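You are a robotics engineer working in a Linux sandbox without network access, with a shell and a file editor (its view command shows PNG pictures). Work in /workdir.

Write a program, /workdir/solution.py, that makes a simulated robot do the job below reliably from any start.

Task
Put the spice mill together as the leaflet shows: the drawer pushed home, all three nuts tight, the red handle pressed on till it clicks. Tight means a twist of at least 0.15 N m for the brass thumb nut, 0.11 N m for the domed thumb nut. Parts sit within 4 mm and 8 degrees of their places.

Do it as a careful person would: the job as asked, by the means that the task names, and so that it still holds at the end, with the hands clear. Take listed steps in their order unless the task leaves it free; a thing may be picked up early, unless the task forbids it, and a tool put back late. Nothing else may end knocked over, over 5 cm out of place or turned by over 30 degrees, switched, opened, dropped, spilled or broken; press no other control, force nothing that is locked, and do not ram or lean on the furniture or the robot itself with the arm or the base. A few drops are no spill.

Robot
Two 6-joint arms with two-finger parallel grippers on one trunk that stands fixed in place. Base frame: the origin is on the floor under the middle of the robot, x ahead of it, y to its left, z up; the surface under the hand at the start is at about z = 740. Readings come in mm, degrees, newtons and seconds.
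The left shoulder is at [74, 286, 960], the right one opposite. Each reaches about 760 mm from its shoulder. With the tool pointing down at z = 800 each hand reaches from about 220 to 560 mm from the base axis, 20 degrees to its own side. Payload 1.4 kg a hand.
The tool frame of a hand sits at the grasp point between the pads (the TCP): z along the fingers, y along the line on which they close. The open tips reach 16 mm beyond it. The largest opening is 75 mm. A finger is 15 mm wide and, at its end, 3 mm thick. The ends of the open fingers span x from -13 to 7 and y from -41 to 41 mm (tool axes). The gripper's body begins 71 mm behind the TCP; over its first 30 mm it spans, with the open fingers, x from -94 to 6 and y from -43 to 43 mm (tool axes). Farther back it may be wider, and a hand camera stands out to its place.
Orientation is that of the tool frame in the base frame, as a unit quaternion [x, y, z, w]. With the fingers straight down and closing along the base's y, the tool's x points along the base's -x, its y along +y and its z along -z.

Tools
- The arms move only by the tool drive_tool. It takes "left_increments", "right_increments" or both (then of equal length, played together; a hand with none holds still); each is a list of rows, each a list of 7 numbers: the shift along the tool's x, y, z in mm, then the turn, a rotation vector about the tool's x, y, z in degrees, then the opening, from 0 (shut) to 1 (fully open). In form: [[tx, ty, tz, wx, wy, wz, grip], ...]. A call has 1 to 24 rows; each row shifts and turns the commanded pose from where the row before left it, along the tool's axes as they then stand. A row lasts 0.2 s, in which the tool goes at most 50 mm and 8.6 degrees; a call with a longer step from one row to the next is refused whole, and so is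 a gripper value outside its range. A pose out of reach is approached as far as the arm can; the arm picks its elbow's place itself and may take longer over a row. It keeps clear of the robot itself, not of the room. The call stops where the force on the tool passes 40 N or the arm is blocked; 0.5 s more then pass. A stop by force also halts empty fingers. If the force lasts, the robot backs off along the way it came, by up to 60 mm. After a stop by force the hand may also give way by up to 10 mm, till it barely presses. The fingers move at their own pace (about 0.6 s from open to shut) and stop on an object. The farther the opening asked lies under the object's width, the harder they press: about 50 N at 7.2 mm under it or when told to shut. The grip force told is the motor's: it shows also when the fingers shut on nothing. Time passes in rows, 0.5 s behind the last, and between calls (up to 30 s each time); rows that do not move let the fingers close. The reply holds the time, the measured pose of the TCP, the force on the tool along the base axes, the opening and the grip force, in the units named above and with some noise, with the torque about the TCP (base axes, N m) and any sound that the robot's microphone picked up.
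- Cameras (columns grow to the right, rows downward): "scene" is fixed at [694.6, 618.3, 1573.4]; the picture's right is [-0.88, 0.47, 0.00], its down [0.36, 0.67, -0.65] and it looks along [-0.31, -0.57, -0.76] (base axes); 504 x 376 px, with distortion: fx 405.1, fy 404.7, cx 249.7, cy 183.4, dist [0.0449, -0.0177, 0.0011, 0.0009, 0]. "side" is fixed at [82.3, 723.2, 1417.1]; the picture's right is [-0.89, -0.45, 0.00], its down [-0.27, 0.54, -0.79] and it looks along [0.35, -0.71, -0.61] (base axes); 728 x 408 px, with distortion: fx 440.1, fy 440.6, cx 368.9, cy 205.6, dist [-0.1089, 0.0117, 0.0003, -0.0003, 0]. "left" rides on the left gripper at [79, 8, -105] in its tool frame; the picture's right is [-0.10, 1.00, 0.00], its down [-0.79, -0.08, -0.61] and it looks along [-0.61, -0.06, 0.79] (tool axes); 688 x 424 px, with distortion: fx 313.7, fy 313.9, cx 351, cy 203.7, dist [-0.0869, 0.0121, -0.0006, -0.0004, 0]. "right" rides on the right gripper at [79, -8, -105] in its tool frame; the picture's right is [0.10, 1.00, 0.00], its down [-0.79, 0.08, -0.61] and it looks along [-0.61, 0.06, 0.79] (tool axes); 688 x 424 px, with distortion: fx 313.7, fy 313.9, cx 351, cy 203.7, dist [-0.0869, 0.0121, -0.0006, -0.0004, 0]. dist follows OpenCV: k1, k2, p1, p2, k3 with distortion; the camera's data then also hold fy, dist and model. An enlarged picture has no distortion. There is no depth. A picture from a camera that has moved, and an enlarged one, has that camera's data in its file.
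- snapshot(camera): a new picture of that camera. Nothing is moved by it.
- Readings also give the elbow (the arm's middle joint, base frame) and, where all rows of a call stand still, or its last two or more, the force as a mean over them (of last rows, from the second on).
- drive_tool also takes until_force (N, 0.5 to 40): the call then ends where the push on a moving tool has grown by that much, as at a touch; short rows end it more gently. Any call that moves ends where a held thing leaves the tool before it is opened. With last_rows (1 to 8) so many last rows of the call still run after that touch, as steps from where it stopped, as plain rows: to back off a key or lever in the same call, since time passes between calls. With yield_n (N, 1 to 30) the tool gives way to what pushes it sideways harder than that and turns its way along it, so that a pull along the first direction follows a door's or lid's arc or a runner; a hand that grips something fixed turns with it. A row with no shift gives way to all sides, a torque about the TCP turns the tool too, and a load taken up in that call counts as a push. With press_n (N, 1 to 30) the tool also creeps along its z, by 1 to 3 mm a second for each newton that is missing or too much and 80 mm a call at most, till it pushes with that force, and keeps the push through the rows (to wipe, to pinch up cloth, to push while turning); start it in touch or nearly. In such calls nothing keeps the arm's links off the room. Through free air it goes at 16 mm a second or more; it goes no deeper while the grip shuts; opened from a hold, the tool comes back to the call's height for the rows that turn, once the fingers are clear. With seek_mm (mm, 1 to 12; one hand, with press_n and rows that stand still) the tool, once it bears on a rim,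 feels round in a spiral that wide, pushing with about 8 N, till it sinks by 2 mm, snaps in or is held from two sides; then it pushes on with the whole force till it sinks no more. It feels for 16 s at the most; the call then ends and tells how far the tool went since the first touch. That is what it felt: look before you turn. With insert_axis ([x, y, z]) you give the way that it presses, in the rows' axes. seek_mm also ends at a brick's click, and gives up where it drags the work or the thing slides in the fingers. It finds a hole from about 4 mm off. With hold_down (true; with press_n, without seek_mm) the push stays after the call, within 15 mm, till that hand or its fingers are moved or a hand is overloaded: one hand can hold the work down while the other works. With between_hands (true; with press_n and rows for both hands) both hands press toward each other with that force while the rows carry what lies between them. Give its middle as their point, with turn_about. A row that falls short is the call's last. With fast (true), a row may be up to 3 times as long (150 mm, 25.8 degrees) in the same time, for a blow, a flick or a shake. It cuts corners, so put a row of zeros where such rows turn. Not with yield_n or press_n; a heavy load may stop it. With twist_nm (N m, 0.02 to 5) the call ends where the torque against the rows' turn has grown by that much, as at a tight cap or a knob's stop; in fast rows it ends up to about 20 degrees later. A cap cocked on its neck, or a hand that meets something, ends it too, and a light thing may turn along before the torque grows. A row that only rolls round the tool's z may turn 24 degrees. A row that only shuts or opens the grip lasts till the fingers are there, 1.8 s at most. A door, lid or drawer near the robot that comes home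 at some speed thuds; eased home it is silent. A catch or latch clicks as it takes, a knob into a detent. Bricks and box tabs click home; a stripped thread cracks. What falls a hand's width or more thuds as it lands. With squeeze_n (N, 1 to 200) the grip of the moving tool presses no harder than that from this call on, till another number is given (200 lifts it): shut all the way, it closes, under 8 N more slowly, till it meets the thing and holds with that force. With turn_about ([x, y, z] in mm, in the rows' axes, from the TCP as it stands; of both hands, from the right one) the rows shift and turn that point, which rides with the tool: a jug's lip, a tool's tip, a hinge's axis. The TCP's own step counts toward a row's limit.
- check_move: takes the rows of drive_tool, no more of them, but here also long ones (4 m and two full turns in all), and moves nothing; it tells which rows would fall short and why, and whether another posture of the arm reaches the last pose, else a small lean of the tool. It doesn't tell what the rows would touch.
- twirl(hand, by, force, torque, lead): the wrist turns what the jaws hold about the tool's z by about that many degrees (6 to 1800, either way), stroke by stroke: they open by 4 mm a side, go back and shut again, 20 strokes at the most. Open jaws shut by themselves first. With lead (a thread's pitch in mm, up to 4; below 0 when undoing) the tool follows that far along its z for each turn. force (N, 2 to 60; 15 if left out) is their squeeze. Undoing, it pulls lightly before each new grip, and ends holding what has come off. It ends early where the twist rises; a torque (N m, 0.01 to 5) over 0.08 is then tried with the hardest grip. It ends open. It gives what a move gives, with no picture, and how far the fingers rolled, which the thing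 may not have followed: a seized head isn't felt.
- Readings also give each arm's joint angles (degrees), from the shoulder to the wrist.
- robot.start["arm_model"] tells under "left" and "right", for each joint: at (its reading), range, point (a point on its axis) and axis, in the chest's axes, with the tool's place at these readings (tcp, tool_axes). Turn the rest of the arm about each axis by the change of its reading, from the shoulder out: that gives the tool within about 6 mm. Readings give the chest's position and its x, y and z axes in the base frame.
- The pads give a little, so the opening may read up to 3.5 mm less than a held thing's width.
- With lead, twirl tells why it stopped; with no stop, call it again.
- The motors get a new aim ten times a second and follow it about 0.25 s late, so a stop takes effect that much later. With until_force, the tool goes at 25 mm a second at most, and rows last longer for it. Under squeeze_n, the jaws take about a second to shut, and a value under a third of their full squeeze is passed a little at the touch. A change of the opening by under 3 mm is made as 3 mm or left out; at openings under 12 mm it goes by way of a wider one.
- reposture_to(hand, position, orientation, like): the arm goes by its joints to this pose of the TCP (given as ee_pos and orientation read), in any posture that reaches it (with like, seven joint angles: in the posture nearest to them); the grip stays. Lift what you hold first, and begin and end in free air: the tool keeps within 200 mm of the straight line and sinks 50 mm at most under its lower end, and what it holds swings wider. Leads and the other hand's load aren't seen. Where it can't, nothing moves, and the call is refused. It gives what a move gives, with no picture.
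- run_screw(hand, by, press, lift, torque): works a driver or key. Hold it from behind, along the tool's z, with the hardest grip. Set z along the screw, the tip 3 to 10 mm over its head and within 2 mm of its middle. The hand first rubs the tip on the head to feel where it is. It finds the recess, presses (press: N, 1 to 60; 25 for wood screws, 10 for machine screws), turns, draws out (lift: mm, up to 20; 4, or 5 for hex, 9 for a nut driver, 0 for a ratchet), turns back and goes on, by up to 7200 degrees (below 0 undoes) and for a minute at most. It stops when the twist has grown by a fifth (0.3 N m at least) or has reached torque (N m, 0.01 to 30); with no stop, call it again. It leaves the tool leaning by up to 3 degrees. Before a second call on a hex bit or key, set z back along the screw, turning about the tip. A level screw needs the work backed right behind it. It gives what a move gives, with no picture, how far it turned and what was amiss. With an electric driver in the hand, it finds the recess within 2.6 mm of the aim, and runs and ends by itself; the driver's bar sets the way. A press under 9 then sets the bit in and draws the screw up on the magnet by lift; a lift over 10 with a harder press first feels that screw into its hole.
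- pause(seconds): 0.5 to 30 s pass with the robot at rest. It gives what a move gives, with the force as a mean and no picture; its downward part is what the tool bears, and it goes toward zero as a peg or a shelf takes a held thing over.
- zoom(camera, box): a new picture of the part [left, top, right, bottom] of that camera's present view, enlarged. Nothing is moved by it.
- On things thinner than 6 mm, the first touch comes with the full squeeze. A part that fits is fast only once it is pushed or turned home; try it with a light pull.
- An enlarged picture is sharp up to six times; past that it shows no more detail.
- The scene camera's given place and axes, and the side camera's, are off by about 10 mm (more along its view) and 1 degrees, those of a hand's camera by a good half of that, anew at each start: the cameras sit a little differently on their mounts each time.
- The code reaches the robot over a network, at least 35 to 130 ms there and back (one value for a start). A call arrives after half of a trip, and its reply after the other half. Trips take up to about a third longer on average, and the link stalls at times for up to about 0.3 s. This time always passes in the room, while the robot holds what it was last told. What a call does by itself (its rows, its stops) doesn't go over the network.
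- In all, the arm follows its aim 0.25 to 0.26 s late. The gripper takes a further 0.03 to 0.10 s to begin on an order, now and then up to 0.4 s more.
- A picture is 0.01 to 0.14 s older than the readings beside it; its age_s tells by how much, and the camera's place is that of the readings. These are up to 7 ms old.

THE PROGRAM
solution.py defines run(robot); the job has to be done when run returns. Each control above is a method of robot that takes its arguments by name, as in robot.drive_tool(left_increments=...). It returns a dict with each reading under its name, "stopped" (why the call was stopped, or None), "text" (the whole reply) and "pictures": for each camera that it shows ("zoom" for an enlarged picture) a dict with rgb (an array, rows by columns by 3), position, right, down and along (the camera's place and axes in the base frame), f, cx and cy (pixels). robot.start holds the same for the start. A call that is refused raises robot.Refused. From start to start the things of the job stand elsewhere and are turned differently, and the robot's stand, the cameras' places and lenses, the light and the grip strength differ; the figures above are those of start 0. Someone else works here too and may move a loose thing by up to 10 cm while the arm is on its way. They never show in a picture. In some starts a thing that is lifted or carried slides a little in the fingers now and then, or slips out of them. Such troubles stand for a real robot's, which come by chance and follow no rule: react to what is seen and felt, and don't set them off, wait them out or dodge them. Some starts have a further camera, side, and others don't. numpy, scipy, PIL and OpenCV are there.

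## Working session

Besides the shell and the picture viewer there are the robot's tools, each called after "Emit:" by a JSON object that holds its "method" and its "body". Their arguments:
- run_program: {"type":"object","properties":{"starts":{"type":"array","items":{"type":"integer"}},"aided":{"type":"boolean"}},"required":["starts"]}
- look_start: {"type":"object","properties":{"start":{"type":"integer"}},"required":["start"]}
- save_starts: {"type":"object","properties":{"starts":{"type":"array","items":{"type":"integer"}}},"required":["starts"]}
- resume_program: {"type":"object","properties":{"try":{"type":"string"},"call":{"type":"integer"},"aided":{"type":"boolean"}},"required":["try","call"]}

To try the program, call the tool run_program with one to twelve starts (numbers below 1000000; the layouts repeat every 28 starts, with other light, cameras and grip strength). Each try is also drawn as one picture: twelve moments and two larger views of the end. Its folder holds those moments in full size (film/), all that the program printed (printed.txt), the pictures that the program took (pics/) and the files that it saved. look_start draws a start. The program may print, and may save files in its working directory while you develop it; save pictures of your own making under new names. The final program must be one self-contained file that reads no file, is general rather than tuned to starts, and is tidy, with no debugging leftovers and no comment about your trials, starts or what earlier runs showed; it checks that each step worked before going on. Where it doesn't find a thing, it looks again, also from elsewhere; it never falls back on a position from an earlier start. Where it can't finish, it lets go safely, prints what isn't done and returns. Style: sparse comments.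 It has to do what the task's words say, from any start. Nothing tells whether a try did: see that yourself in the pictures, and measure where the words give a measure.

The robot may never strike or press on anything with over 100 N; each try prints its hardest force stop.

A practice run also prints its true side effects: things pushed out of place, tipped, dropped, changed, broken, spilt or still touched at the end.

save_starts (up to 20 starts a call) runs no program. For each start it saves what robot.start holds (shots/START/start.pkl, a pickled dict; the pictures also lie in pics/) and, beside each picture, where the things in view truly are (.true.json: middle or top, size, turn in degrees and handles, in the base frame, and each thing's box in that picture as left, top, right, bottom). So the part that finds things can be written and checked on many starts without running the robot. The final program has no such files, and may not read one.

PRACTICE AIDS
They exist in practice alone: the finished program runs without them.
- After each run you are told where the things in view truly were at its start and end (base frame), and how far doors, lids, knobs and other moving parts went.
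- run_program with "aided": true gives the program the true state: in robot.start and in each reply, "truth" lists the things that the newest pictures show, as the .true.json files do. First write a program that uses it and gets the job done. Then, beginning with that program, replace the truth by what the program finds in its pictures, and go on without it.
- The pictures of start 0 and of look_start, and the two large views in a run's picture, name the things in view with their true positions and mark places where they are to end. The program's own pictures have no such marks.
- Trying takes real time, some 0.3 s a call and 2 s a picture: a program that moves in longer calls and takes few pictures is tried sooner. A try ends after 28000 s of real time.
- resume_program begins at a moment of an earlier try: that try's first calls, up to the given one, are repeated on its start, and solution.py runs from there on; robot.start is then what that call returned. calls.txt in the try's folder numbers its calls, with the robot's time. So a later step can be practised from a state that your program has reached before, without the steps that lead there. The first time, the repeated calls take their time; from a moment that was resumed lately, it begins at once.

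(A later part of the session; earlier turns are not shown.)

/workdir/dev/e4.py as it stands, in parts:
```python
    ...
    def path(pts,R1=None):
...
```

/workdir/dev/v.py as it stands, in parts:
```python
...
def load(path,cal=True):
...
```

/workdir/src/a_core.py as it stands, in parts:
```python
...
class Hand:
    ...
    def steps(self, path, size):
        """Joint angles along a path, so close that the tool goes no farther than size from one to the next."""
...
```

Emit:
{"method": "run_program", "body": {"starts": [26,27,200,201,202,203,204,205,206,207,208,209]}}

```text
start 26: the program ran to its end; ended at 1842 s after 918 calls; force stops 0; side effects: none; picture: runs/041_start26/film.png
truly, at the start (base frame, mm): wooden mill body middle [530.0, -43.0, 790.0], turned -65.0 degrees; mill drawer middle [384.0, -432.0, 771.0], turned 46.0 degrees; ring burr middle [382.0, -109.0, 754.0], turned 9.0 degrees; burr spindle middle [594.0, 120.0, 814.0], turned -89.0 degrees; iron hopper middle [619.0, 270.0, 775.0], turned -173.0 degrees; washer middle [381.0, 200.0, 759.0], turned -89.0 degrees; washer middle [380.0, 260.0, 759.0], turned -89.0 degrees; white spacer middle [376.0, -169.0, 746.0], turned 149.0 degrees; brass setting wheel middle [335.0, -24.0, 744.0], turned -24.0 degrees; iron crank middle [517.0, -312.0, 771.0], turned -91.0 degrees; brass thumb nut middle [417.0, 301.0, 760.0], turned -20.0 degrees; brass thumb nut middle [329.0, 63.0, 750.0], turned 20.0 degrees; domed thumb nut middle [608.0, -221.0, 761.0], turned 3.0 degrees; red crank handle middle [520.0, -190.0, 753.0], turned 43.0 degrees; cream parts board middle [491.0, 222.0, 760.0], turned -89.0 degrees; green parts board middle [491.0, -359.0, 749.0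], turned -91.0 degrees
truly, at the end (base frame, mm): wooden mill body middle [371.0, -99.0, 790.0], turned -87.0 degrees; mill drawer middle [343.0, -102.0, 773.0], turned -87.0 degrees; ring burr middle [370.0, -100.0, 814.0], turned -79.0 degrees; burr spindle middle [371.0, -100.0, 855.0], turned -175.0 degrees; iron hopper middle [371.0, -100.0, 841.0], turned 139.0 degrees; washer middle [313.0, -50.0, 821.0], turned -146.0 degrees; washer middle [427.0, -150.0, 821.0], turned -146.0 degrees; white spacer middle [371.0, -100.0, 872.0], turned -146.0 degrees; brass setting wheel middle [371.0, -101.0, 883.0], turned -49.0 degrees; iron crank middle [374.0, -144.0, 896.0], turned -86.0 degrees; brass thumb nut middle [313.0, -49.0, 833.0], turned -86.0 degrees; brass thumb nut middle [427.0, -150.0, 833.0], turned 101.0 degrees; domed thumb nut middle [371.0, -102.0, 915.0], turned -35.0 degrees; red crank handle middle [377.0, -190.0, 902.0], turned 60.0 degrees; green parts board middle [492.0, -359.0, 749.0], turned -91.0 degrees; cream parts board middle [491.0, 222.0, 760.0], turned -89.0 degrees
Trouble: the spacer is not where it was
Trouble: the right hand was stopped in row 24 (right hand): the held thing left the tool; the commanded pose is now the measured one
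Trouble: the right hand was stopped in row 7 (right hand): the held thing left the tool; the commanded pose is now the measured one
Trouble: the mill is not where it was
Trouble: the ring burr is not where it was
Trouble: the right hand was stopped in row 6 (right hand): the held thing left the tool; the commanded pose is now the measured one
The mill is put together.

start 27: the program ran to its end; ended at 1646 s after 829 calls; force stops 0; side effects: none; picture: runs/041_start27/film.png
truly, at the start (base frame, mm): wooden mill body middle [553.0, -180.0, 790.0], turned -102.0 degrees; mill drawer middle [435.0, -624.0, 771.0], turned -33.0 degrees; ring burr middle [384.0, -209.0, 754.0], turned 116.0 degrees; burr spindle middle [589.0, -20.0, 814.0], turned -90.0 degrees; iron hopper middle [429.0, 209.0, 775.0], turned -10.0 degrees; washer middle [379.0, 65.0, 759.0], turned -90.0 degrees; washer middle [379.0, 125.0, 759.0], turned -90.0 degrees; white spacer middle [362.0, -308.0, 746.0], turned 4.0 degrees; brass setting wheel middle [579.0, -366.0, 754.0], turned -37.0 degrees; iron crank middle [514.0, -457.0, 771.0], turned -90.0 degrees; brass thumb nut middle [311.0, -102.0, 750.0], turned -118.0 degrees; brass thumb nut middle [452.0, -60.0, 760.0], turned -120.0 degrees; domed thumb nut middle [434.0, -117.0, 751.0], turned -114.0 degrees; red crank handle middle [312.0, -596.0, 753.0], turned -77.0 degrees; green parts board middle [489.0, -505.0, 749.0], turned -90.0 degrees
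truly, at the end (base frame, mm): wooden mill body middle [383.0, -151.0, 790.0], turned -92.0 degrees; mill drawer middle [356.0, -151.0, 773.0], turned -92.0 degrees; ring burr middle [382.0, -151.0, 814.0], turned 100.0 degrees; burr spindle middle [382.0, -151.0, 854.0], turned -153.0 degrees; iron hopper middle [382.0, -151.0, 841.0], turned -46.0 degrees; washer middle [433.0, -207.0, 821.0], turned 172.0 degrees; washer middle [329.0, -94.0, 821.0], turned -137.0 degrees; white spacer middle [382.0, -151.0, 872.0], turned 24.0 degrees; brass setting wheel middle [382.0, -152.0, 883.0], turned -6.0 degrees; iron crank middle [380.0, -194.0, 896.0], turned -92.0 degrees; brass thumb nut middle [434.0, -206.0, 833.0], turned -173.0 degrees; brass thumb nut middle [330.0, -95.0, 833.0], turned -135.0 degrees; domed thumb nut middle [382.0, -152.0, 915.0], turned 178.0 degrees; red crank handle middle [379.0, -240.0, 903.0], turned 128.0 degrees; green parts board middle [489.0, -505.0, 749.0], turned -90.0 degrees
Trouble: the right hand was stopped in row 5 (right hand): the held thing left the tool; the commanded pose is now the measured one
Trouble: the fingers missed the second washer
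The mill is put together.

start 200: the program ran to its end; ended at 1550 s after 780 calls; force stops 0; side effects: none; picture: runs/041_start200/film.png
truly, at the start (base frame, mm): wooden mill body middle [440.0, -21.0, 790.0], turned -106.0 degrees; mill drawer middle [308.0, -341.0, 771.0], turned 80.0 degrees; ring burr middle [299.0, -21.0, 754.0], turned 39.0 degrees; burr spindle middle [485.0, 180.0, 814.0], turned -92.0 degrees; iron hopper middle [428.0, 392.0, 775.0], turned -76.0 degrees; washer middle [278.0, 271.0, 759.0], turned -92.0 degrees; washer middle [279.0, 331.0, 759.0], turned -92.0 degrees; white spacer middle [298.0, -241.0, 756.0], turned -147.0 degrees; brass setting wheel middle [346.0, -471.0, 749.0], turned -96.0 degrees; iron crank middle [414.0, -257.0, 771.0], turned -90.0 degrees; brass thumb nut middle [227.0, -16.0, 750.0], turned 104.0 degrees; brass thumb nut middle [326.0, 287.0, 760.0], turned -102.0 degrees; domed thumb nut middle [458.0, -185.0, 761.0], turned 152.0 degrees; red crank handle middle [315.0, -103.0, 753.0], turned 106.0 degrees; cream parts board middle [388.0, 288.0, 760.0], turned -92.0 degrees; green parts board middle [389.0, -305.0, 749.0], turned -90.0 degrees
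truly, at the end (base frame, mm): wooden mill body middle [358.0, -54.0, 790.0], turned -92.0 degrees; mill drawer middle [330.0, -53.0, 773.0], turned -92.0 degrees; ring burr middle [356.0, -54.0, 814.0], turned 36.0 degrees; burr spindle middle [357.0, -55.0, 854.0], turned 176.0 degrees; iron hopper middle [357.0, -54.0, 841.0], turned 133.0 degrees; washer middle [305.0, 1.0, 821.0], turned -122.0 degrees; washer middle [408.0, -109.0, 821.0], turned 148.0 degrees; white spacer middle [356.0, -55.0, 872.0], turned 175.0 degrees; brass setting wheel middle [356.0, -55.0, 883.0], turned 25.0 degrees; iron crank middle [354.0, -98.0, 896.0], turned -93.0 degrees; brass thumb nut middle [305.0, 2.0, 833.0], turned 109.0 degrees; brass thumb nut middle [409.0, -110.0, 833.0], turned -122.0 degrees; domed thumb nut middle [356.0, -56.0, 915.0], turned 137.0 degrees; red crank handle middle [352.0, -144.0, 903.0], turned 86.0 degrees; green parts board middle [389.0, -305.0, 749.0], turned -90.0 degrees; cream parts board middle [388.0, 288.0, 760.0], turned -92.0 degrees
Trouble: the ring burr is not where it was
The mill is put together.

start 201: the program ran to its end; ended at 1439 s after 712 calls; force stops 0; side effects: none; picture: runs/041_start201/film.png
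truly, at the start (base frame, mm): wooden mill body middle [508.0, -93.0, 790.0], turned -94.0 degrees; mill drawer middle [326.0, -369.0, 771.0], turned 15.0 degrees; ring burr middle [260.0, -17.0, 754.0], turned -46.0 degrees; burr spindle middle [542.0, 92.0, 814.0], turned -91.0 degrees; iron hopper middle [591.0, 211.0, 775.0], turned 169.0 degrees; washer middle [333.0, 180.0, 759.0], turned -91.0 degrees; washer middle [334.0, 240.0, 759.0], turned -91.0 degrees; white spacer middle [382.0, -152.0, 746.0], turned -126.0 degrees; brass setting wheel middle [352.0, -201.0, 744.0], turned 98.0 degrees; iron crank middle [464.0, -357.0, 771.0], turned -90.0 degrees; brass thumb nut middle [278.0, 185.0, 750.0], turned -41.0 degrees; brass thumb nut middle [490.0, 334.0, 760.0], turned 26.0 degrees; domed thumb nut middle [504.0, -496.0, 762.0], turned 133.0 degrees; red crank handle middle [456.0, -273.0, 763.0], turned -50.0 degrees; green parts board middle [439.0, -405.0, 749.0], turned -90.0 degrees; cream parts board middle [444.0, 198.0, 760.0], turned -91.0 degrees
truly, at the end (base frame, mm): wooden mill body middle [365.0, -53.0, 790.0], turned -92.0 degrees; mill drawer middle [337.0, -53.0, 773.0], turned -92.0 degrees; ring burr middle [364.0, -54.0, 814.0], turned -34.0 degrees; burr spindle middle [364.0, -54.0, 854.0], turned 178.0 degrees; iron hopper middle [364.0, -53.0, 841.0], turned 133.0 degrees; washer middle [416.0, -110.0, 821.0], turned -122.0 degrees; washer middle [311.0, 3.0, 821.0], turned -167.0 degrees; white spacer middle [364.0, -54.0, 872.0], turned -147.0 degrees; brass setting wheel middle [364.0, -54.0, 883.0], turned 104.0 degrees; iron crank middle [363.0, -97.0, 896.0], turned -91.0 degrees; brass thumb nut middle [312.0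, 2.0, 833.0], turned -23.0 degrees; brass thumb nut middle [416.0, -109.0, 833.0], turned -42.0 degrees; domed thumb nut middle [364.0, -55.0, 915.0], turned 120.0 degrees; red crank handle middle [362.0, -143.0, 904.0], turned 122.0 degrees; green parts board middle [439.0, -405.0, 749.0], turned -90.0 degrees; cream parts board middle [444.0, 198.0, 760.0], turned -91.0 degrees
The mill is put together.

start 202: the program ran to its end; ended at 1761 s after 879 calls; force stops 0; side effects: none; picture: runs/041_start202/film.png
truly, at the start (base frame, mm): wooden mill body middle [452.0, -217.0, 790.0], turned -62.0 degrees; mill drawer middle [370.0, -646.0, 771.0], turned 7.0 degrees; ring burr middle [265.0, 78.0, 754.0], turned -158.0 degrees; burr spindle middle [539.0, -20.0, 814.0], turned -90.0 degrees; iron hopper middle [555.0, 115.0, 775.0], turned -61.0 degrees; washer middle [329.0, 65.0, 759.0], turned -90.0 degrees; washer middle [329.0, 125.0, 759.0], turned -90.0 degrees; white spacer middle [543.0, -536.0, 756.0], turned 54.0 degrees; brass setting wheel middle [272.0, -594.0, 744.0], turned 156.0 degrees; iron crank middle [464.0, -457.0, 771.0], turned -90.0 degrees; brass thumb nut middle [437.0, 47.0, 760.0], turned 25.0 degrees; brass thumb nut middle [277.0, 159.0, 750.0], turned 13.0 degrees; domed thumb nut middle [305.0, -266.0, 751.0], turned 32.0 degrees; red crank handle middle [366.0, -428.0, 763.0], turned -86.0 degrees; cream parts board middle [439.0, 85.0, 760.0], turned -90.0 degrees; green parts board middle [439.0, -505.0, 749.0], turned -90.0 degrees
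truly, at the end (base frame, mm): wooden mill body middle [322.0, -166.0, 790.0], turned -84.0 degrees; mill drawer middle [295.0, -168.0, 773.0], turned -84.0 degrees; ring burr middle [321.0, -166.0, 814.0], turned 166.0 degrees; burr spindle middle [322.0, -166.0, 854.0], turned -146.0 degrees; iron hopper middle [322.0, -166.0, 841.0], turned -39.0 degrees; washer middle [262.0, -117.0, 821.0], turned -69.0 degrees; washer middle [381.0, -214.0, 821.0], turned -114.0 degrees; white spacer middle [322.0, -166.0, 872.0], turned 102.0 degrees; brass setting wheel middle [323.0, -167.0, 883.0], turned 166.0 degrees; iron crank middle [327.0, -210.0, 896.0], turned -85.0 degrees; brass thumb nut middle [262.0, -118.0, 833.0], turned -41.0 degrees; brass thumb nut middle [381.0, -214.0, 833.0], turned -168.0 degrees; domed thumb nut middle [323.0, -167.0, 915.0], turned 95.0 degrees; red crank handle middle [331.0, -255.0, 903.0], turned -75.0 degrees; green parts board middle [439.0, -505.0, 749.0], turned -90.0 degrees
Trouble: the right hand was stopped in row 19 (right hand): the held thing left the tool; the commanded pose is now the measured one
Trouble: the fingers missed the second washer
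The mill is put together.

start 203: the program ran to its end; ended at 1669 s after 840 calls; force stops 0; side effects: none; picture: runs/041_start203/film.png
truly, at the start (base frame, mm): wooden mill body middle [596.0, -132.0, 790.0], turned -91.0 degrees; mill drawer middle [449.0, -529.0, 771.0], turned -46.0 degrees; ring burr middle [510.0, 309.0, 764.0], turned -25.0 degrees; burr spindle middle [642.0, 74.0, 814.0], turned -90.0 degrees; iron hopper middle [677.0, 255.0, 775.0], turned -74.0 degrees; washer middle [432.0, 160.0, 759.0], turned -90.0 degrees; washer middle [432.0, 220.0, 759.0], turned -90.0 degrees; white spacer middle [611.0, -416.0, 756.0], turned 80.0 degrees; brass setting wheel middle [456.0, -405.0, 754.0], turned -121.0 degrees; iron crank middle [555.0, -349.0, 771.0], turned -94.0 degrees; brass thumb nut middle [659.0, -8.0, 750.0], turned -49.0 degrees; brass thumb nut middle [427.0, -166.0, 750.0], turned -5.0 degrees; domed thumb nut middle [482.0, -97.0, 751.0], turned 103.0 degrees; red crank handle middle [506.0, -253.0, 763.0], turned 71.0 degrees; green parts board middle [527.0, -395.0, 749.0], turned -94.0 degrees; cream parts board middle [542.0, 179.0, 760.0], turned -90.0 degrees
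truly, at the end (base frame, mm): wooden mill body middle [424.0, -151.0, 790.0], turned -91.0 degrees; mill drawer middle [396.0, -151.0, 773.0], turned -91.0 degrees; ring burr middle [423.0, -151.0, 814.0], turned -103.0 degrees; burr spindle middle [423.0, -151.0, 854.0], turned 178.0 degrees; iron hopper middle [423.0, -151.0, 841.0], turned -46.0 degrees; washer middle [475.0, -206.0, 821.0], turned -76.0 degrees; washer middle [369.0, -95.0, 821.0], turned -136.0 degrees; white spacer middle [423.0, -151.0, 872.0], turned 104.0 degrees; brass setting wheel middle [423.0, -152.0, 883.0], turned -101.0 degrees; iron crank middle [423.0, -194.0, 896.0], turned -91.0 degrees; brass thumb nut middle [369.0, -96.0, 833.0], turned -58.0 degrees; brass thumb nut middle [476.0, -206.0, 833.0], turned -45.0 degrees; domed thumb nut middle [423.0, -152.0, 915.0], turned -48.0 degrees; red crank handle middle [422.0, -240.0, 904.0], turned -96.0 degrees; green parts board middle [527.0, -395.0, 749.0], turned -94.0 degrees
Trouble: the handle does not go down
The mill is put together.

start 204: the program ran to its end; ended at 1686 s after 836 calls; force stops 0; side effects: none; picture: runs/041_start204/film.png
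truly, at the start (base frame, mm): wooden mill body middle [423.0, -34.0, 790.0], turned -89.0 degrees; mill drawer middle [251.0, -484.0, 771.0], turned 89.0 degrees; ring burr middle [388.0, 98.0, 764.0], turned -104.0 degrees; burr spindle middle [496.0, 137.0, 814.0], turned -89.0 degrees; iron hopper middle [408.0, 364.0, 775.0], turned 168.0 degrees; washer middle [285.0, 219.0, 759.0], turned -89.0 degrees; washer middle [284.0, 279.0, 759.0], turned -89.0 degrees; white spacer middle [294.0, -165.0, 746.0], turned 98.0 degrees; brass setting wheel middle [213.0, -167.0, 744.0], turned 144.0 degrees; iron crank middle [414.0, -307.0, 771.0], turned -90.0 degrees; brass thumb nut middle [258.0, -77.0, 750.0], turned 84.0 degrees; brass thumb nut middle [534.0, 206.0, 760.0], turned 146.0 degrees; domed thumb nut middle [475.0, -247.0, 761.0], turned -28.0 degrees; red crank handle middle [428.0, -188.0, 753.0], turned 171.0 degrees; cream parts board middle [395.0, 241.0, 760.0], turned -89.0 degrees; green parts board middle [389.0, -355.0, 749.0], turned -90.0 degrees
truly, at the end (base frame, mm): wooden mill body middle [370.0, -61.0, 790.0], turned -93.0 degrees; mill drawer middle [342.0, -60.0, 773.0], turned -93.0 degrees; ring burr middle [368.0, -61.0, 814.0], turned -122.0 degrees; burr spindle middle [369.0, -62.0, 855.0], turned -151.0 degrees; iron hopper middle [369.0, -61.0, 841.0], turned 132.0 degrees; washer middle [420.0, -117.0, 821.0], turned -138.0 degrees; washer middle [317.0, -5.0, 821.0], turned -2.0 degrees; white spacer middle [369.0, -62.0, 872.0], turned 63.0 degrees; brass setting wheel middle [369.0, -62.0, 883.0], turned -55.0 degrees; iron crank middle [369.0, -105.0, 896.0], turned -91.0 degrees; brass thumb nut middle [317.0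, -4.0, 833.0], turned 73.0 degrees; brass thumb nut middle [420.0, -117.0, 833.0], turned 68.0 degrees; domed thumb nut middle [370.0, -63.0, 915.0], turned -37.0 degrees; red crank handle middle [368.0, -151.0, 902.0], turned 151.0 degrees; green parts board middle [389.0, -355.0, 749.0], turned -90.0 degrees; cream parts board middle [395.0, 240.0, 760.0], turned -89.0 degrees
Trouble: the right hand was stopped in row 6 (right hand): the held thing left the tool; the commanded pose is now the measured one
Trouble: the second brass nut is not where it was
The mill is put together.

start 205: the program ran to its end; ended at 1689 s after 868 calls; force stops 0; side effects: none; picture: runs/041_start205/film.png
truly, at the start (base frame, mm): wooden mill body middle [524.0, -66.0, 790.0], turned -90.0 degrees; mill drawer middle [433.0, -460.0, 771.0], turned 85.0 degrees; ring burr middle [320.0, 149.0, 759.0], turned -84.0 degrees; burr spindle middle [589.0, 130.0, 814.0], turned -90.0 degrees; iron hopper middle [635.0, 274.0, 775.0], turned -128.0 degrees; washer middle [379.0, 215.0, 759.0], turned -90.0 degrees; washer middle [379.0, 275.0, 759.0], turned -90.0 degrees; white spacer middle [521.0, -215.0, 756.0], turned 131.0 degrees; brass setting wheel middle [632.0, -448.0, 754.0], turned 100.0 degrees; iron crank middle [514.0, -307.0, 771.0], turned -90.0 degrees; brass thumb nut middle [493.0, 189.0, 760.0], turned -120.0 degrees; brass thumb nut middle [365.0, 11.0, 750.0], turned -50.0 degrees; domed thumb nut middle [306.0, -313.0, 751.0], turned 129.0 degrees; red crank handle middle [622.0, -334.0, 763.0], turned 31.0 degrees; green parts board middle [489.0, -355.0, 749.0], turned -90.0 degrees; cream parts board middle [489.0, 235.0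, 760.0], turned -90.0 degrees
truly, at the end (base frame, mm): wooden mill body middle [365.0, -90.0, 790.0], turned -91.0 degrees; mill drawer middle [336.0, -89.0, 773.0], turned -91.0 degrees; ring burr middle [364.0, -90.0, 814.0], turned -54.0 degrees; burr spindle middle [364.0, -91.0, 854.0], turned 179.0 degrees; iron hopper middle [364.0, -91.0, 841.0], turned 134.0 degrees; washer middle [416.0, -145.0, 821.0], turned -151.0 degrees; washer middle [311.0, -36.0, 821.0], turned -151.0 degrees; white spacer middle [364.0, -91.0, 872.0], turned 160.0 degrees; brass setting wheel middle [365.0, -92.0, 883.0], turned 173.0 degrees; iron crank middle [364.0, -135.0, 896.0], turned -91.0 degrees; brass thumb nut middle [311.0, -35.0, 833.0], turned 169.0 degrees; brass thumb nut middle [416.0, -145.0, 833.0], turned -54.0 degrees; domed thumb nut middle [365.0, -93.0, 915.0], turned -169.0 degrees; red crank handle middle [363.0, -181.0, 903.0], turned -86.0 degrees; green parts board middle [489.0, -355.0, 749.0], turned -90.0 degrees; cream parts board middle [489.0, 235.0, 760.0], turned -90.0 degrees
Trouble: the spacer is not where it was
Trouble: the right hand was stopped in row 5 (right hand): the held thing left the tool; the commanded pose is now the measured one
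The mill is put together.

start 206: the program ran to its end; ended at 1645 s after 834 calls; force stops 0; side effects: none; picture: runs/041_start206/film.png
truly, at the start (base frame, mm): wooden mill body middle [538.0, -240.0, 790.0], turned -83.0 degrees; mill drawer middle [397.0, -622.0, 771.0], turned -21.0 degrees; ring burr middle [434.0, 215.0, 764.0], turned -2.0 degrees; burr spindle middle [589.0, -20.0, 814.0], turned -90.0 degrees; iron hopper middle [534.0, 120.0, 775.0], turned 0.0 degrees; washer middle [379.0, 65.0, 759.0], turned -90.0 degrees; washer middle [379.0, 125.0, 759.0], turned -90.0 degrees; white spacer middle [647.0, -443.0, 746.0], turned -76.0 degrees; brass setting wheel middle [433.0, -422.0, 754.0], turned -90.0 degrees; iron crank middle [492.0, -453.0, 771.0], turned -87.0 degrees; brass thumb nut middle [310.0, -172.0, 750.0], turned -19.0 degrees; brass thumb nut middle [421.0, -148.0, 750.0], turned -133.0 degrees; domed thumb nut middle [371.0, -368.0, 761.0], turned -87.0 degrees; red crank handle middle [556.0, -625.0, 763.0], turned -8.0 degrees; cream parts board middle [489.0, 85.0, 760.0], turned -90.0 degrees; green parts board middle [470.0, -502.0, 749.0], turned -87.0 degrees
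truly, at the end (base frame, mm): wooden mill body middle [372.0, -148.0, 790.0], turned -95.0 degrees; mill drawer middle [345.0, -145.0, 773.0], turned -95.0 degrees; ring burr middle [371.0, -148.0, 814.0], turned -69.0 degrees; burr spindle middle [371.0, -149.0, 854.0], turned -157.0 degrees; iron hopper middle [372.0, -149.0, 841.0], turned -50.0 degrees; washer middle [420.0, -206.0, 821.0], turned 45.0 degrees; washer middle [322.0, -90.0, 821.0], turned -155.0 degrees; white spacer middle [372.0, -149.0, 872.0], turned -73.0 degrees; brass setting wheel middle [372.0, -150.0, 883.0], turned -65.0 degrees; iron crank middle [368.0, -192.0, 896.0], turned -96.0 degrees; brass thumb nut middle [322.0, -90.0, 833.0], turned -35.0 degrees; brass thumb nut middle [421.0, -207.0, 833.0], turned -167.0 degrees; domed thumb nut middle [372.0, -150.0, 915.0], turned -101.0 degrees; red crank handle middle [363.0, -238.0, 903.0], turned 57.0 degrees; green parts board middle [470.0, -502.0, 749.0], turned -87.0 degrees
Trouble: the right hand was stopped in row 8 (right hand): the held thing left the tool; the commanded pose is now the measured one
Trouble: the first brass nut is not where it was
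The mill is put together.

start 207: the program ran to its end; ended at 1620 s after 798 calls; force stops 0; side effects: none; picture: runs/041_start207/film.png
truly, at the start (base frame, mm): wooden mill body middle [524.0, -196.0, 790.0], turned -96.0 degrees; mill drawer middle [450.0, -618.0, 771.0], turned 101.0 degrees; ring burr middle [394.0, -264.0, 754.0], turned -28.0 degrees; burr spindle middle [589.0, -14.0, 814.0], turned -91.0 degrees; iron hopper middle [523.0, 144.0, 775.0], turned 5.0 degrees; washer middle [380.0, 73.0, 759.0], turned -91.0 degrees; washer middle [381.0, 133.0, 759.0], turned -91.0 degrees; white spacer middle [550.0, -640.0, 756.0], turned -91.0 degrees; brass setting wheel middle [581.0, -431.0, 754.0], turned -33.0 degrees; iron crank middle [514.0, -457.0, 771.0], turned -90.0 degrees; brass thumb nut middle [486.0, -325.0, 750.0], turned 29.0 degrees; brass thumb nut middle [511.0, -87.0, 750.0], turned 8.0 degrees; domed thumb nut middle [303.0, -229.0, 751.0], turned 83.0 degrees; red crank handle middle [582.0, -546.0, 763.0], turned 117.0 degrees; cream parts board middle [491.0, 92.0, 760.0], turned -91.0 degrees; green parts board middle [489.0, -505.0, 749.0], turned -90.0 degrees
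truly, at the end (base frame, mm): wooden mill body middle [385.0, -145.0, 790.0], turned -95.0 degrees; mill drawer middle [358.0, -143.0, 773.0], turned -95.0 degrees; ring burr middle [385.0, -144.0, 814.0], turned -18.0 degrees; burr spindle middle [384.0, -145.0, 854.0], turned -156.0 degrees; iron hopper middle [384.0, -145.0, 841.0], turned -51.0 degrees; washer middle [433.0, -203.0, 821.0], turned -95.0 degrees; washer middle [335.0, -85.0, 821.0], turned -140.0 degrees; white spacer middle [384.0, -145.0, 872.0], turned -43.0 degrees; brass setting wheel middle [384.0, -146.0, 883.0], turned -7.0 degrees; iron crank middle [381.0, -189.0, 896.0], turned -95.0 degrees; brass thumb nut middle [335.0, -86.0, 833.0], turned 44.0 degrees; brass thumb nut middle [433.0, -203.0, 833.0], turned -100.0 degrees; domed thumb nut middle [385.0, -147.0, 915.0], turned -5.0 degrees; red crank handle middle [376.0, -235.0, 903.0], turned 162.0 degrees; green parts board middle [489.0, -505.0, 749.0], turned -90.0 degrees
Trouble: the spacer is not where it was
The mill is put together.

start 208: the program ran to its end; ended at 1947 s after 977 calls; force stops 0; side effects: none; picture: runs/041_start208/film.png
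truly, at the start (base frame, mm): wooden mill body middle [487.0, -19.0, 790.0], turned -83.0 degrees; mill drawer middle [322.0, -434.0, 771.0], turned 27.0 degrees; ring burr middle [430.0, 211.0, 764.0], turned -100.0 degrees; burr spindle middle [539.0, 180.0, 814.0], turned -90.0 degrees; iron hopper middle [576.0, 317.0, 775.0], turned -84.0 degrees; washer middle [329.0, 265.0, 759.0], turned -90.0 degrees; washer middle [329.0, 325.0, 759.0], turned -90.0 degrees; white spacer middle [316.0, 42.0, 746.0], turned 130.0 degrees; brass setting wheel middle [557.0, -261.0, 754.0], turned -71.0 degrees; iron crank middle [446.0, -254.0, 771.0], turned -91.0 degrees; brass thumb nut middle [335.0, -6.0, 750.0], turned -88.0 degrees; brass thumb nut middle [272.0, 243.0, 750.0], turned -114.0 degrees; domed thumb nut middle [349.0, -271.0, 761.0], turned -13.0 degrees; red crank handle middle [464.0, -556.0, 753.0], turned -82.0 degrees; cream parts board middle [439.0, 285.0, 760.0], turned -90.0 degrees; green parts board middle [420.0, -301.0, 749.0], turned -91.0 degrees
truly, at the end (base frame, mm): wooden mill body middle [361.0, -54.0, 790.0], turned -92.0 degrees; mill drawer middle [334.0, -52.0, 773.0], turned -93.0 degrees; ring burr middle [359.0, -54.0, 814.0], turned -132.0 degrees; burr spindle middle [360.0, -55.0, 854.0], turned 177.0 degrees; iron hopper middle [360.0, -55.0, 841.0], turned -47.0 degrees; washer middle [308.0, 2.0, 821.0], turned -62.0 degrees; washer middle [411.0, -111.0, 821.0], turned -62.0 degrees; white spacer middle [360.0, -55.0, 872.0], turned 125.0 degrees; brass setting wheel middle [360.0, -56.0, 883.0], turned -39.0 degrees; iron crank middle [358.0, -99.0, 896.0], turned -92.0 degrees; brass thumb nut middle [412.0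, -110.0, 833.0], turned 49.0 degrees; brass thumb nut middle [308.0, 2.0, 833.0], turned -96.0 degrees; domed thumb nut middle [359.0, -56.0, 915.0], turned -7.0 degrees; red crank handle middle [356.0, -145.0, 903.0], turned -159.0 degrees; green parts board middle [420.0, -301.0, 749.0], turned -91.0 degrees; cream parts board middle [439.0, 285.0, 760.0], turned -90.0 degrees
Trouble: the right hand was stopped in row 7 (right hand): the held thing left the tool; the commanded pose is now the measured one
Trouble: the right hand was stopped in row 6 (right hand): the held thing left the tool; the commanded pose is now the measured one
Trouble: the right hand was stopped in row 5 (right hand): the held thing left the tool; the commanded pose is now the measured one
Trouble: the right hand was stopped in row 5 (right hand): the held thing left the tool; the commanded pose is now the measured one
The mill is put together.

start 209: the program ran to its end; ended at 1648 s after 837 calls; force stops 0; side effects: none; picture: runs/041_start209/film.png
truly, at the start (base frame, mm): wooden mill body middle [552.0, -146.0, 790.0], turned -101.0 degrees; mill drawer middle [413.0, -411.0, 771.0], turned -22.0 degrees; ring burr middle [557.0, 261.0, 764.0], turned -125.0 degrees; burr spindle middle [589.0, 30.0, 814.0], turned -90.0 degrees; iron hopper middle [534.0, 170.0, 775.0], turned 0.0 degrees; washer middle [379.0, 115.0, 759.0], turned -90.0 degrees; washer middle [379.0, 175.0, 759.0], turned -90.0 degrees; white spacer middle [636.0, -383.0, 756.0], turned 152.0 degrees; brass setting wheel middle [346.0, -96.0, 744.0], turned 17.0 degrees; iron crank middle [511.0, -408.0, 771.0], turned -91.0 degrees; brass thumb nut middle [572.0, 78.0, 760.0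], turned 10.0 degrees; brass thumb nut middle [408.0, -45.0, 750.0], turned 163.0 degrees; domed thumb nut middle [405.0, -241.0, 751.0], turned -33.0 degrees; red crank handle middle [587.0, -266.0, 753.0], turned 106.0 degrees; green parts board middle [486.0, -455.0, 749.0], turned -91.0 degrees; cream parts board middle [489.0, 135.0, 760.0], turned -90.0 degrees
truly, at the end (base frame, mm): wooden mill body middle [377.0, -100.0, 790.0], turned -92.0 degrees; mill drawer middle [349.0, -100.0, 773.0], turned -92.0 degrees; ring burr middle [376.0, -100.0, 814.0], turned -142.0 degrees; burr spindle middle [376.0, -100.0, 854.0], turned -153.0 degrees; iron hopper middle [376.0, -99.0, 841.0], turned -48.0 degrees; washer middle [427.0, -156.0, 821.0], turned -78.0 degrees; washer middle [325.0, -43.0, 821.0], turned -153.0 degrees; white spacer middle [376.0, -99.0, 872.0], turned 176.0 degrees; brass setting wheel middle [376.0, -100.0, 883.0], turned -13.0 degrees; iron crank middle [374.0, -143.0, 896.0], turned -93.0 degrees; brass thumb nut middle [324.0, -44.0, 833.0], turned -39.0 degrees; brass thumb nut middle [427.0, -156.0, 833.0], turned 105.0 degrees; domed thumb nut middle [376.0, -100.0, 915.0], turned -151.0 degrees; red crank handle middle [371.0, -189.0, 904.0], turned -82.0 degrees; green parts board middle [486.0, -455.0, 749.0], turned -91.0 degrees
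Trouble: the handle does not go down
The mill is put together.
```

```bash
cd /workdir; ls runs/041_start26 | head; tail -3 runs/041_start26/calls.txt | cut -c1-300; grep -il "crack" runs/041_start*/calls.txt; for d in runs/041_start*; do echo -n "$d "; grep -o -i "thud\|snap[^s]\|click\|crack" $d/calls.txt | sort | uniq -c | tr '\n' ' '; echo; done
```

```text
calls.txt
film
film.png
pics
printed.txt
solution.py
916 1836.4 s drive_tool
917 1836.4 s zoom
918 1842.1 s drive_tool
runs/041_start200 
runs/041_start201 
runs/041_start202 
runs/041_start203 
runs/041_start204 
runs/041_start205 
runs/041_start206 
runs/041_start207 
runs/041_start208 
runs/041_start209 
runs/041_start26 
runs/041_start27 
```

View /workdir/runs/041_start26/film.png

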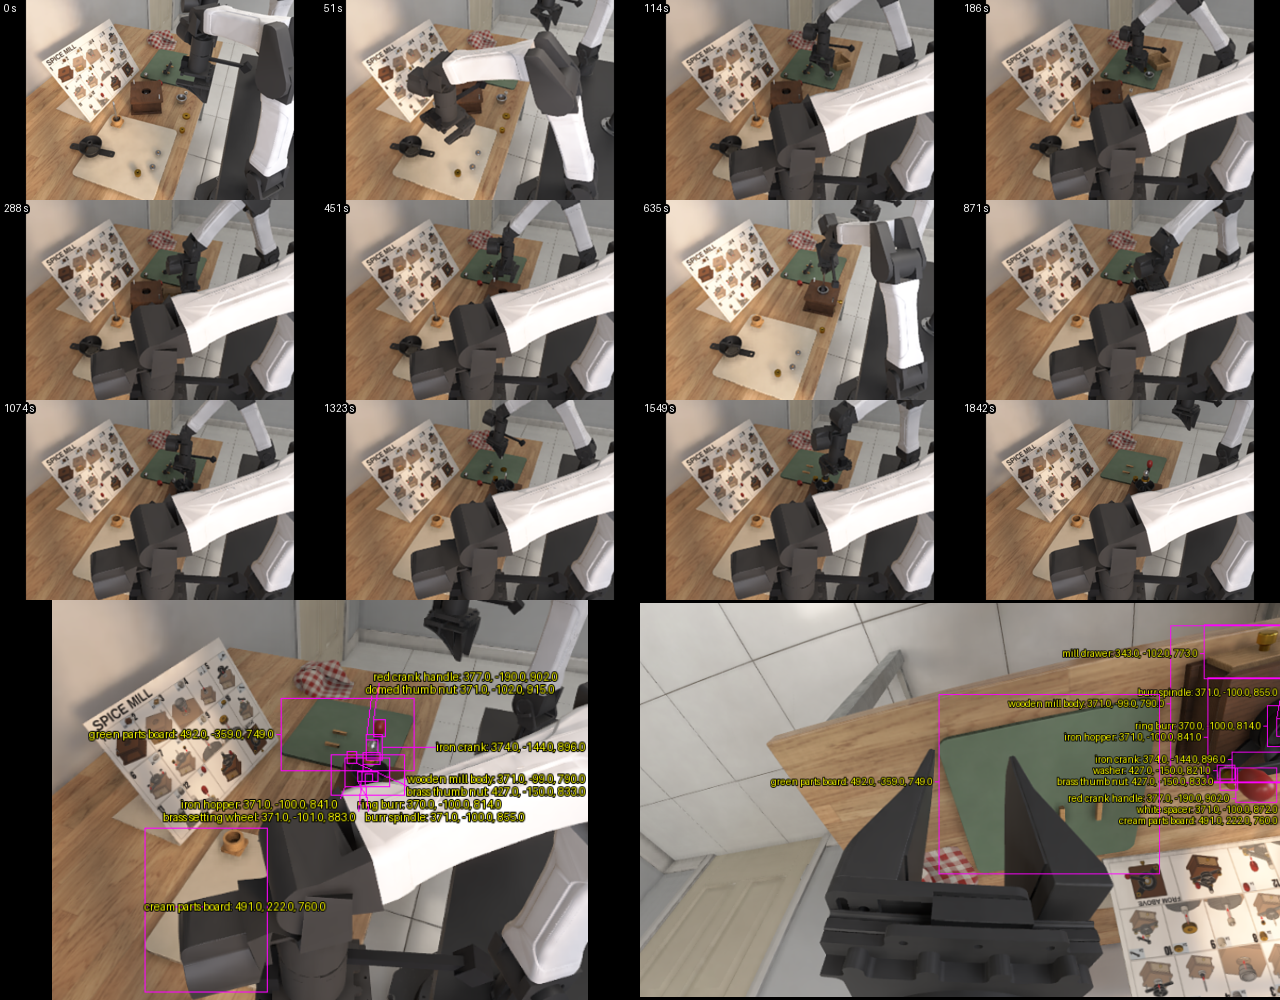

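```bash
cd /workdir/dev; export OMP_NUM_THREADS=1; cat > u1.py <<'EOF'
import pickle,glob,sys,numpy as np,re
np.set_printoptions(suppress=True,precision=1,linewidth=200)
def calls(d):
    f=open(d+'/calls.pkl','rb');C=[]
    while True:
        try: C.append(pickle.load(f))
        except EOFError: return C
first=True
for d in sorted(glob.glob('/workdir/runs/%s_start*'%sys.argv[1])):
    C=calls(d);steps={int(m[2]):int(m[1]) for m in re.finditer(r'\[(\d+) \d+s\] ===== step (\d+)',open(d+'/out.txt').read())}
    def state(k):
        T={}
        for c in C[:k+1]:
            for t in c[2].get('truth') or []: T[t['name'][:7]]=t
        return T
    if first: print(state(len(C))['iron cr']);first=False
    out=[]
    for s in (14,15,17,18,99):
        T=state(steps.get(s,len(C)));b=T['wooden '];a=np.radians(b['yaw']+90);R=np.array([[np.cos(a),-np.sin(a)],[np.sin(a),np.cos(a)]])
        o=np.array(b['centre'][:2])-R@(1,0)
        rel=lambda n:np.r_[(np.array(T[n]['centre'][:2])-o)@R,T[n]['centre'][2]-740]
        out.append('%s t%.0f'%(rel('burr sp')[:2],T['burr sp']['tilt'])+(' c%.0f'%T['iron cr']['tilt'] if s>14 else ''))
    print(d[-3:],' | '.join(out),'|| hop',rel('iron ho')[:2],'ring',rel('ring bu')[:2],'dome',rel('domed t'),'crank',rel('iron cr'))
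EOF
python3 u1.py 039
```

```text
{'name': 'iron crank', 'centre': [430.0, -190.0, 896.0], 'size': [107.0, 22.0, 24.0], 'yaw': -94.0, 'tilt': 5, 'foot_top_z': [880.0, 912.0]}
113 [ 0. -1.] t0 | [ 0. -1.] t1 c5 | [ 1. -1.] t0 c3 | [ 0. -1.] t1 c4 | [ 0. -1.] t1 c5 || hop [ 1. -1.] ring [ 0. -0.] dome [  0.1  -3.  175. ] crank [ -1.4 -45.1 156. ]
114 [ 0. -1.] t0 | [ 0. -1.] t1 c5 | [ 0. -1.] t0 c3 | [ 0. -0.] t1 c4 | [ 0. -0.] t1 c5 || hop [ 0. -0.] ring [ 0. -0.] dome [  1.1  -2.  175. ] crank [  1.5 -44.  156. ]
115 [-1. -1.] t0 | [-1. -1.] t1 c4 | [-1. -1.] t0 c3 | [-1. -1.] t1 c4 | [-1. -1.] t1 c5 || hop [-1. -1.] ring [ 0. -1.] dome [ -1.  -3. 175.] crank [ -2. -45. 156.]
116 [ 1. -0.] t0 | [ 1. -0.] t0 c4 | [ 1. -0.] t0 c3 | [ 1. -0.] t1 c4 | [ 1. -0.] t1 c5 || hop [ 1. -0.] ring [ 0.  -0.1] dome [  1.2  -2.  175. ] crank [ -0.1 -44.3 156. ]
121 [1. 0.] t0 | [ 1.1 -1. ] t1 c4 | [ 0.1 -1.1] t1 c3 | [ 1.1 -1. ] t1 c4 | [ 1.1 -1. ] t1 c5 || hop [ 1.1 -1. ] ring [ 0.  -0.1] dome [  1.1  -2.  175. ] crank [  1.1 -44.1 156. ]
129 [-1.  -0.1] t0 | [-1.  -0.1] t1 c5 | [ 0.  -0.1] t0 c3 | [ 0.1 -1.1] t1 c4 | [ 0.1 -1.1] t1 c4 || hop [ 0.1 -1.1] ring [ 0.1 -1.1] dome [  0.1  -2.1 175. ] crank [ -1.8 -45.3 156. ]
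130 [-1. -0.] t0 | [ 0. -0.] t1 c3 | [ 0. -0.] t0 c3 | [ 0. -0.] t1 c3 | [ 0. -0.] t1 c4 || hop [-0.  1.] ring [-1.  1.] dome [  0.  -1. 175.] crank [ -0.2 -43.  156. ]
132 [ 0. -0.] t0 | [ 0. -0.] t0 c4 | [ 0. -0.] t0 c3 | [ 0. -1.] t2 c5 | [ 0. -1.] t2 c5 || hop [ 0. -1.] ring [ 0. -0.] dome [  1.1  -3.  175. ] crank [ -0.2 -45.  156. ]
134 [ 0. -1.] t0 | [ 0. -1.] t0 c4 | [ 0. -1.] t0 c3 | [ 0. -1.] t1 c4 | [ 1. -1.] t1 c5 || hop [ 1. -1.] ring [ 0. -1.] dome [  1.1  -2.  175. ] crank [  0.6 -45.  156. ]
135 [ 0.  -0.1] t0 | [ 0.1 -1.1] t1 c4 | [ 0.1 -1.1] t1 c3 | [ 0.  -0.1] t1 c4 | [1. 0.] t1 c4 || hop [1. 0.] ring [ 0.  -0.1] dome [  2.1  -1.9 175. ] crank [  2.3 -44.  156. ]
136 [ 0. -0.] t0 | [ 0. -1.] t1 c3 | [ 0. -1.] t0 c3 | [ 1. -1.] t2 c5 | [ 0. -1.] t2 c5 || hop [ 0. -1.] ring [ 0. -0.] dome [  1.1  -3.  175. ] crank [  1.6 -45.  156. ]
137 [-0.  1.] t0 | [ 0. -0.] t0 c4 | [-0.  1.] t0 c2 | [ 1. -0.] t1 c4 | [ 1. -0.] t1 c4 || hop [ 1. -0.] ring [ 1. -0.] dome [  1.  -1. 175.] crank [ -0.2 -43.  156. ]
```

```bash
cd /workdir; for s in 208 26 203 209; do echo -n "$s: "; grep snapshot runs/041_start$s/calls.txt | awk '$1>50{printf "%s ",$1}'; echo; done; ls runs/041_start208/pics | sed -n '60,66p'; ls runs/041_start208/pics | wc -l; cat dev/w.py | head -40
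```

```text
208: 396 398 400 402 412 414 416 418 420 422 424 426 428 430 433 435 437 439 441 443 445 447 449 451 496 498 500 502 665 667 669 671 777 779 781 783 
26: 67 70 72 74 124 126 128 131 201 203 205 210 238 240 259 261 263 265 513 515 517 519 
203: 
209: 
076_zoom.png
084_zoom.json
084_zoom.png
091_zoom.json
091_zoom.png
099_zoom.json
099_zoom.png
372
# offline helpers for full runs: W=World(run,tag); W.view(k)
from v import *
import _pickle as _pk
exec(open('/workdir/dev/dbg.py').read())
class _L: calls=0;truth=None
_LOG=[None,_L]
def DEBUG(*a): pass
def dump(*a): pass
def World(run,tag):
    C=load_calls('/workdir/runs/'+run)
    class R: start=with_rgb(C[0][2]);Refused=Fake.Refused
    B=resumed(R,run,tag);B.C=C
    def at(k):
        for h in B.hands: h.reply=[r for n,a,r in C[:k+1] if 'left_ee_pos' in r][-1]
    def view(k):
        at(k);n,a,r=C[k];h=B.hands[a['camera']=='right'];v=View(list(with_rgb(r)['pictures'].values())[0]);v.hand=h;v.width=h.width;v.reading=v.given@inv(h.nominal)
        v.truth=r.get('truth');return h.locate(v)
    B.view,B.at=view,at
    return B
```

```bash
cd /workdir; cat > dev/sheet.py <<'EOF'
import sys,glob,cv2,numpy as np,os
run=sys.argv[1];F={int(os.path.basename(f).split('_')[0]):f for f in glob.glob('/workdir/runs/%s/pics/*.png'%run)}
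ks=[]
for a in sys.argv[2:]:
    lo,hi=(a.split('-')*2)[:2] if '-' not in a else a.split('-')
    ks+=[k for k in sorted(F) if int(lo)<=k<=int(hi)]
ims=[]
for k in ks:
    im=cv2.resize(cv2.imread(F[k]),(320,197),interpolation=cv2.INTER_AREA);cv2.putText(im,str(k),(3,16),0,.55,(0,255,255),2);ims.append(im)
while len(ims)%5: ims.append(ims[0]*0)
cv2.imwrite('/tmp/a.png',np.vstack([np.hstack(ims[k:k+5]) for k in range(0,len(ims),5)]));print(len(ks))
EOF
python3 dev/sheet.py 041_start208 384-396 404-410 453-460 486-496 504-510 655-665 673-678 768-777 785-790
```

```text
16
```

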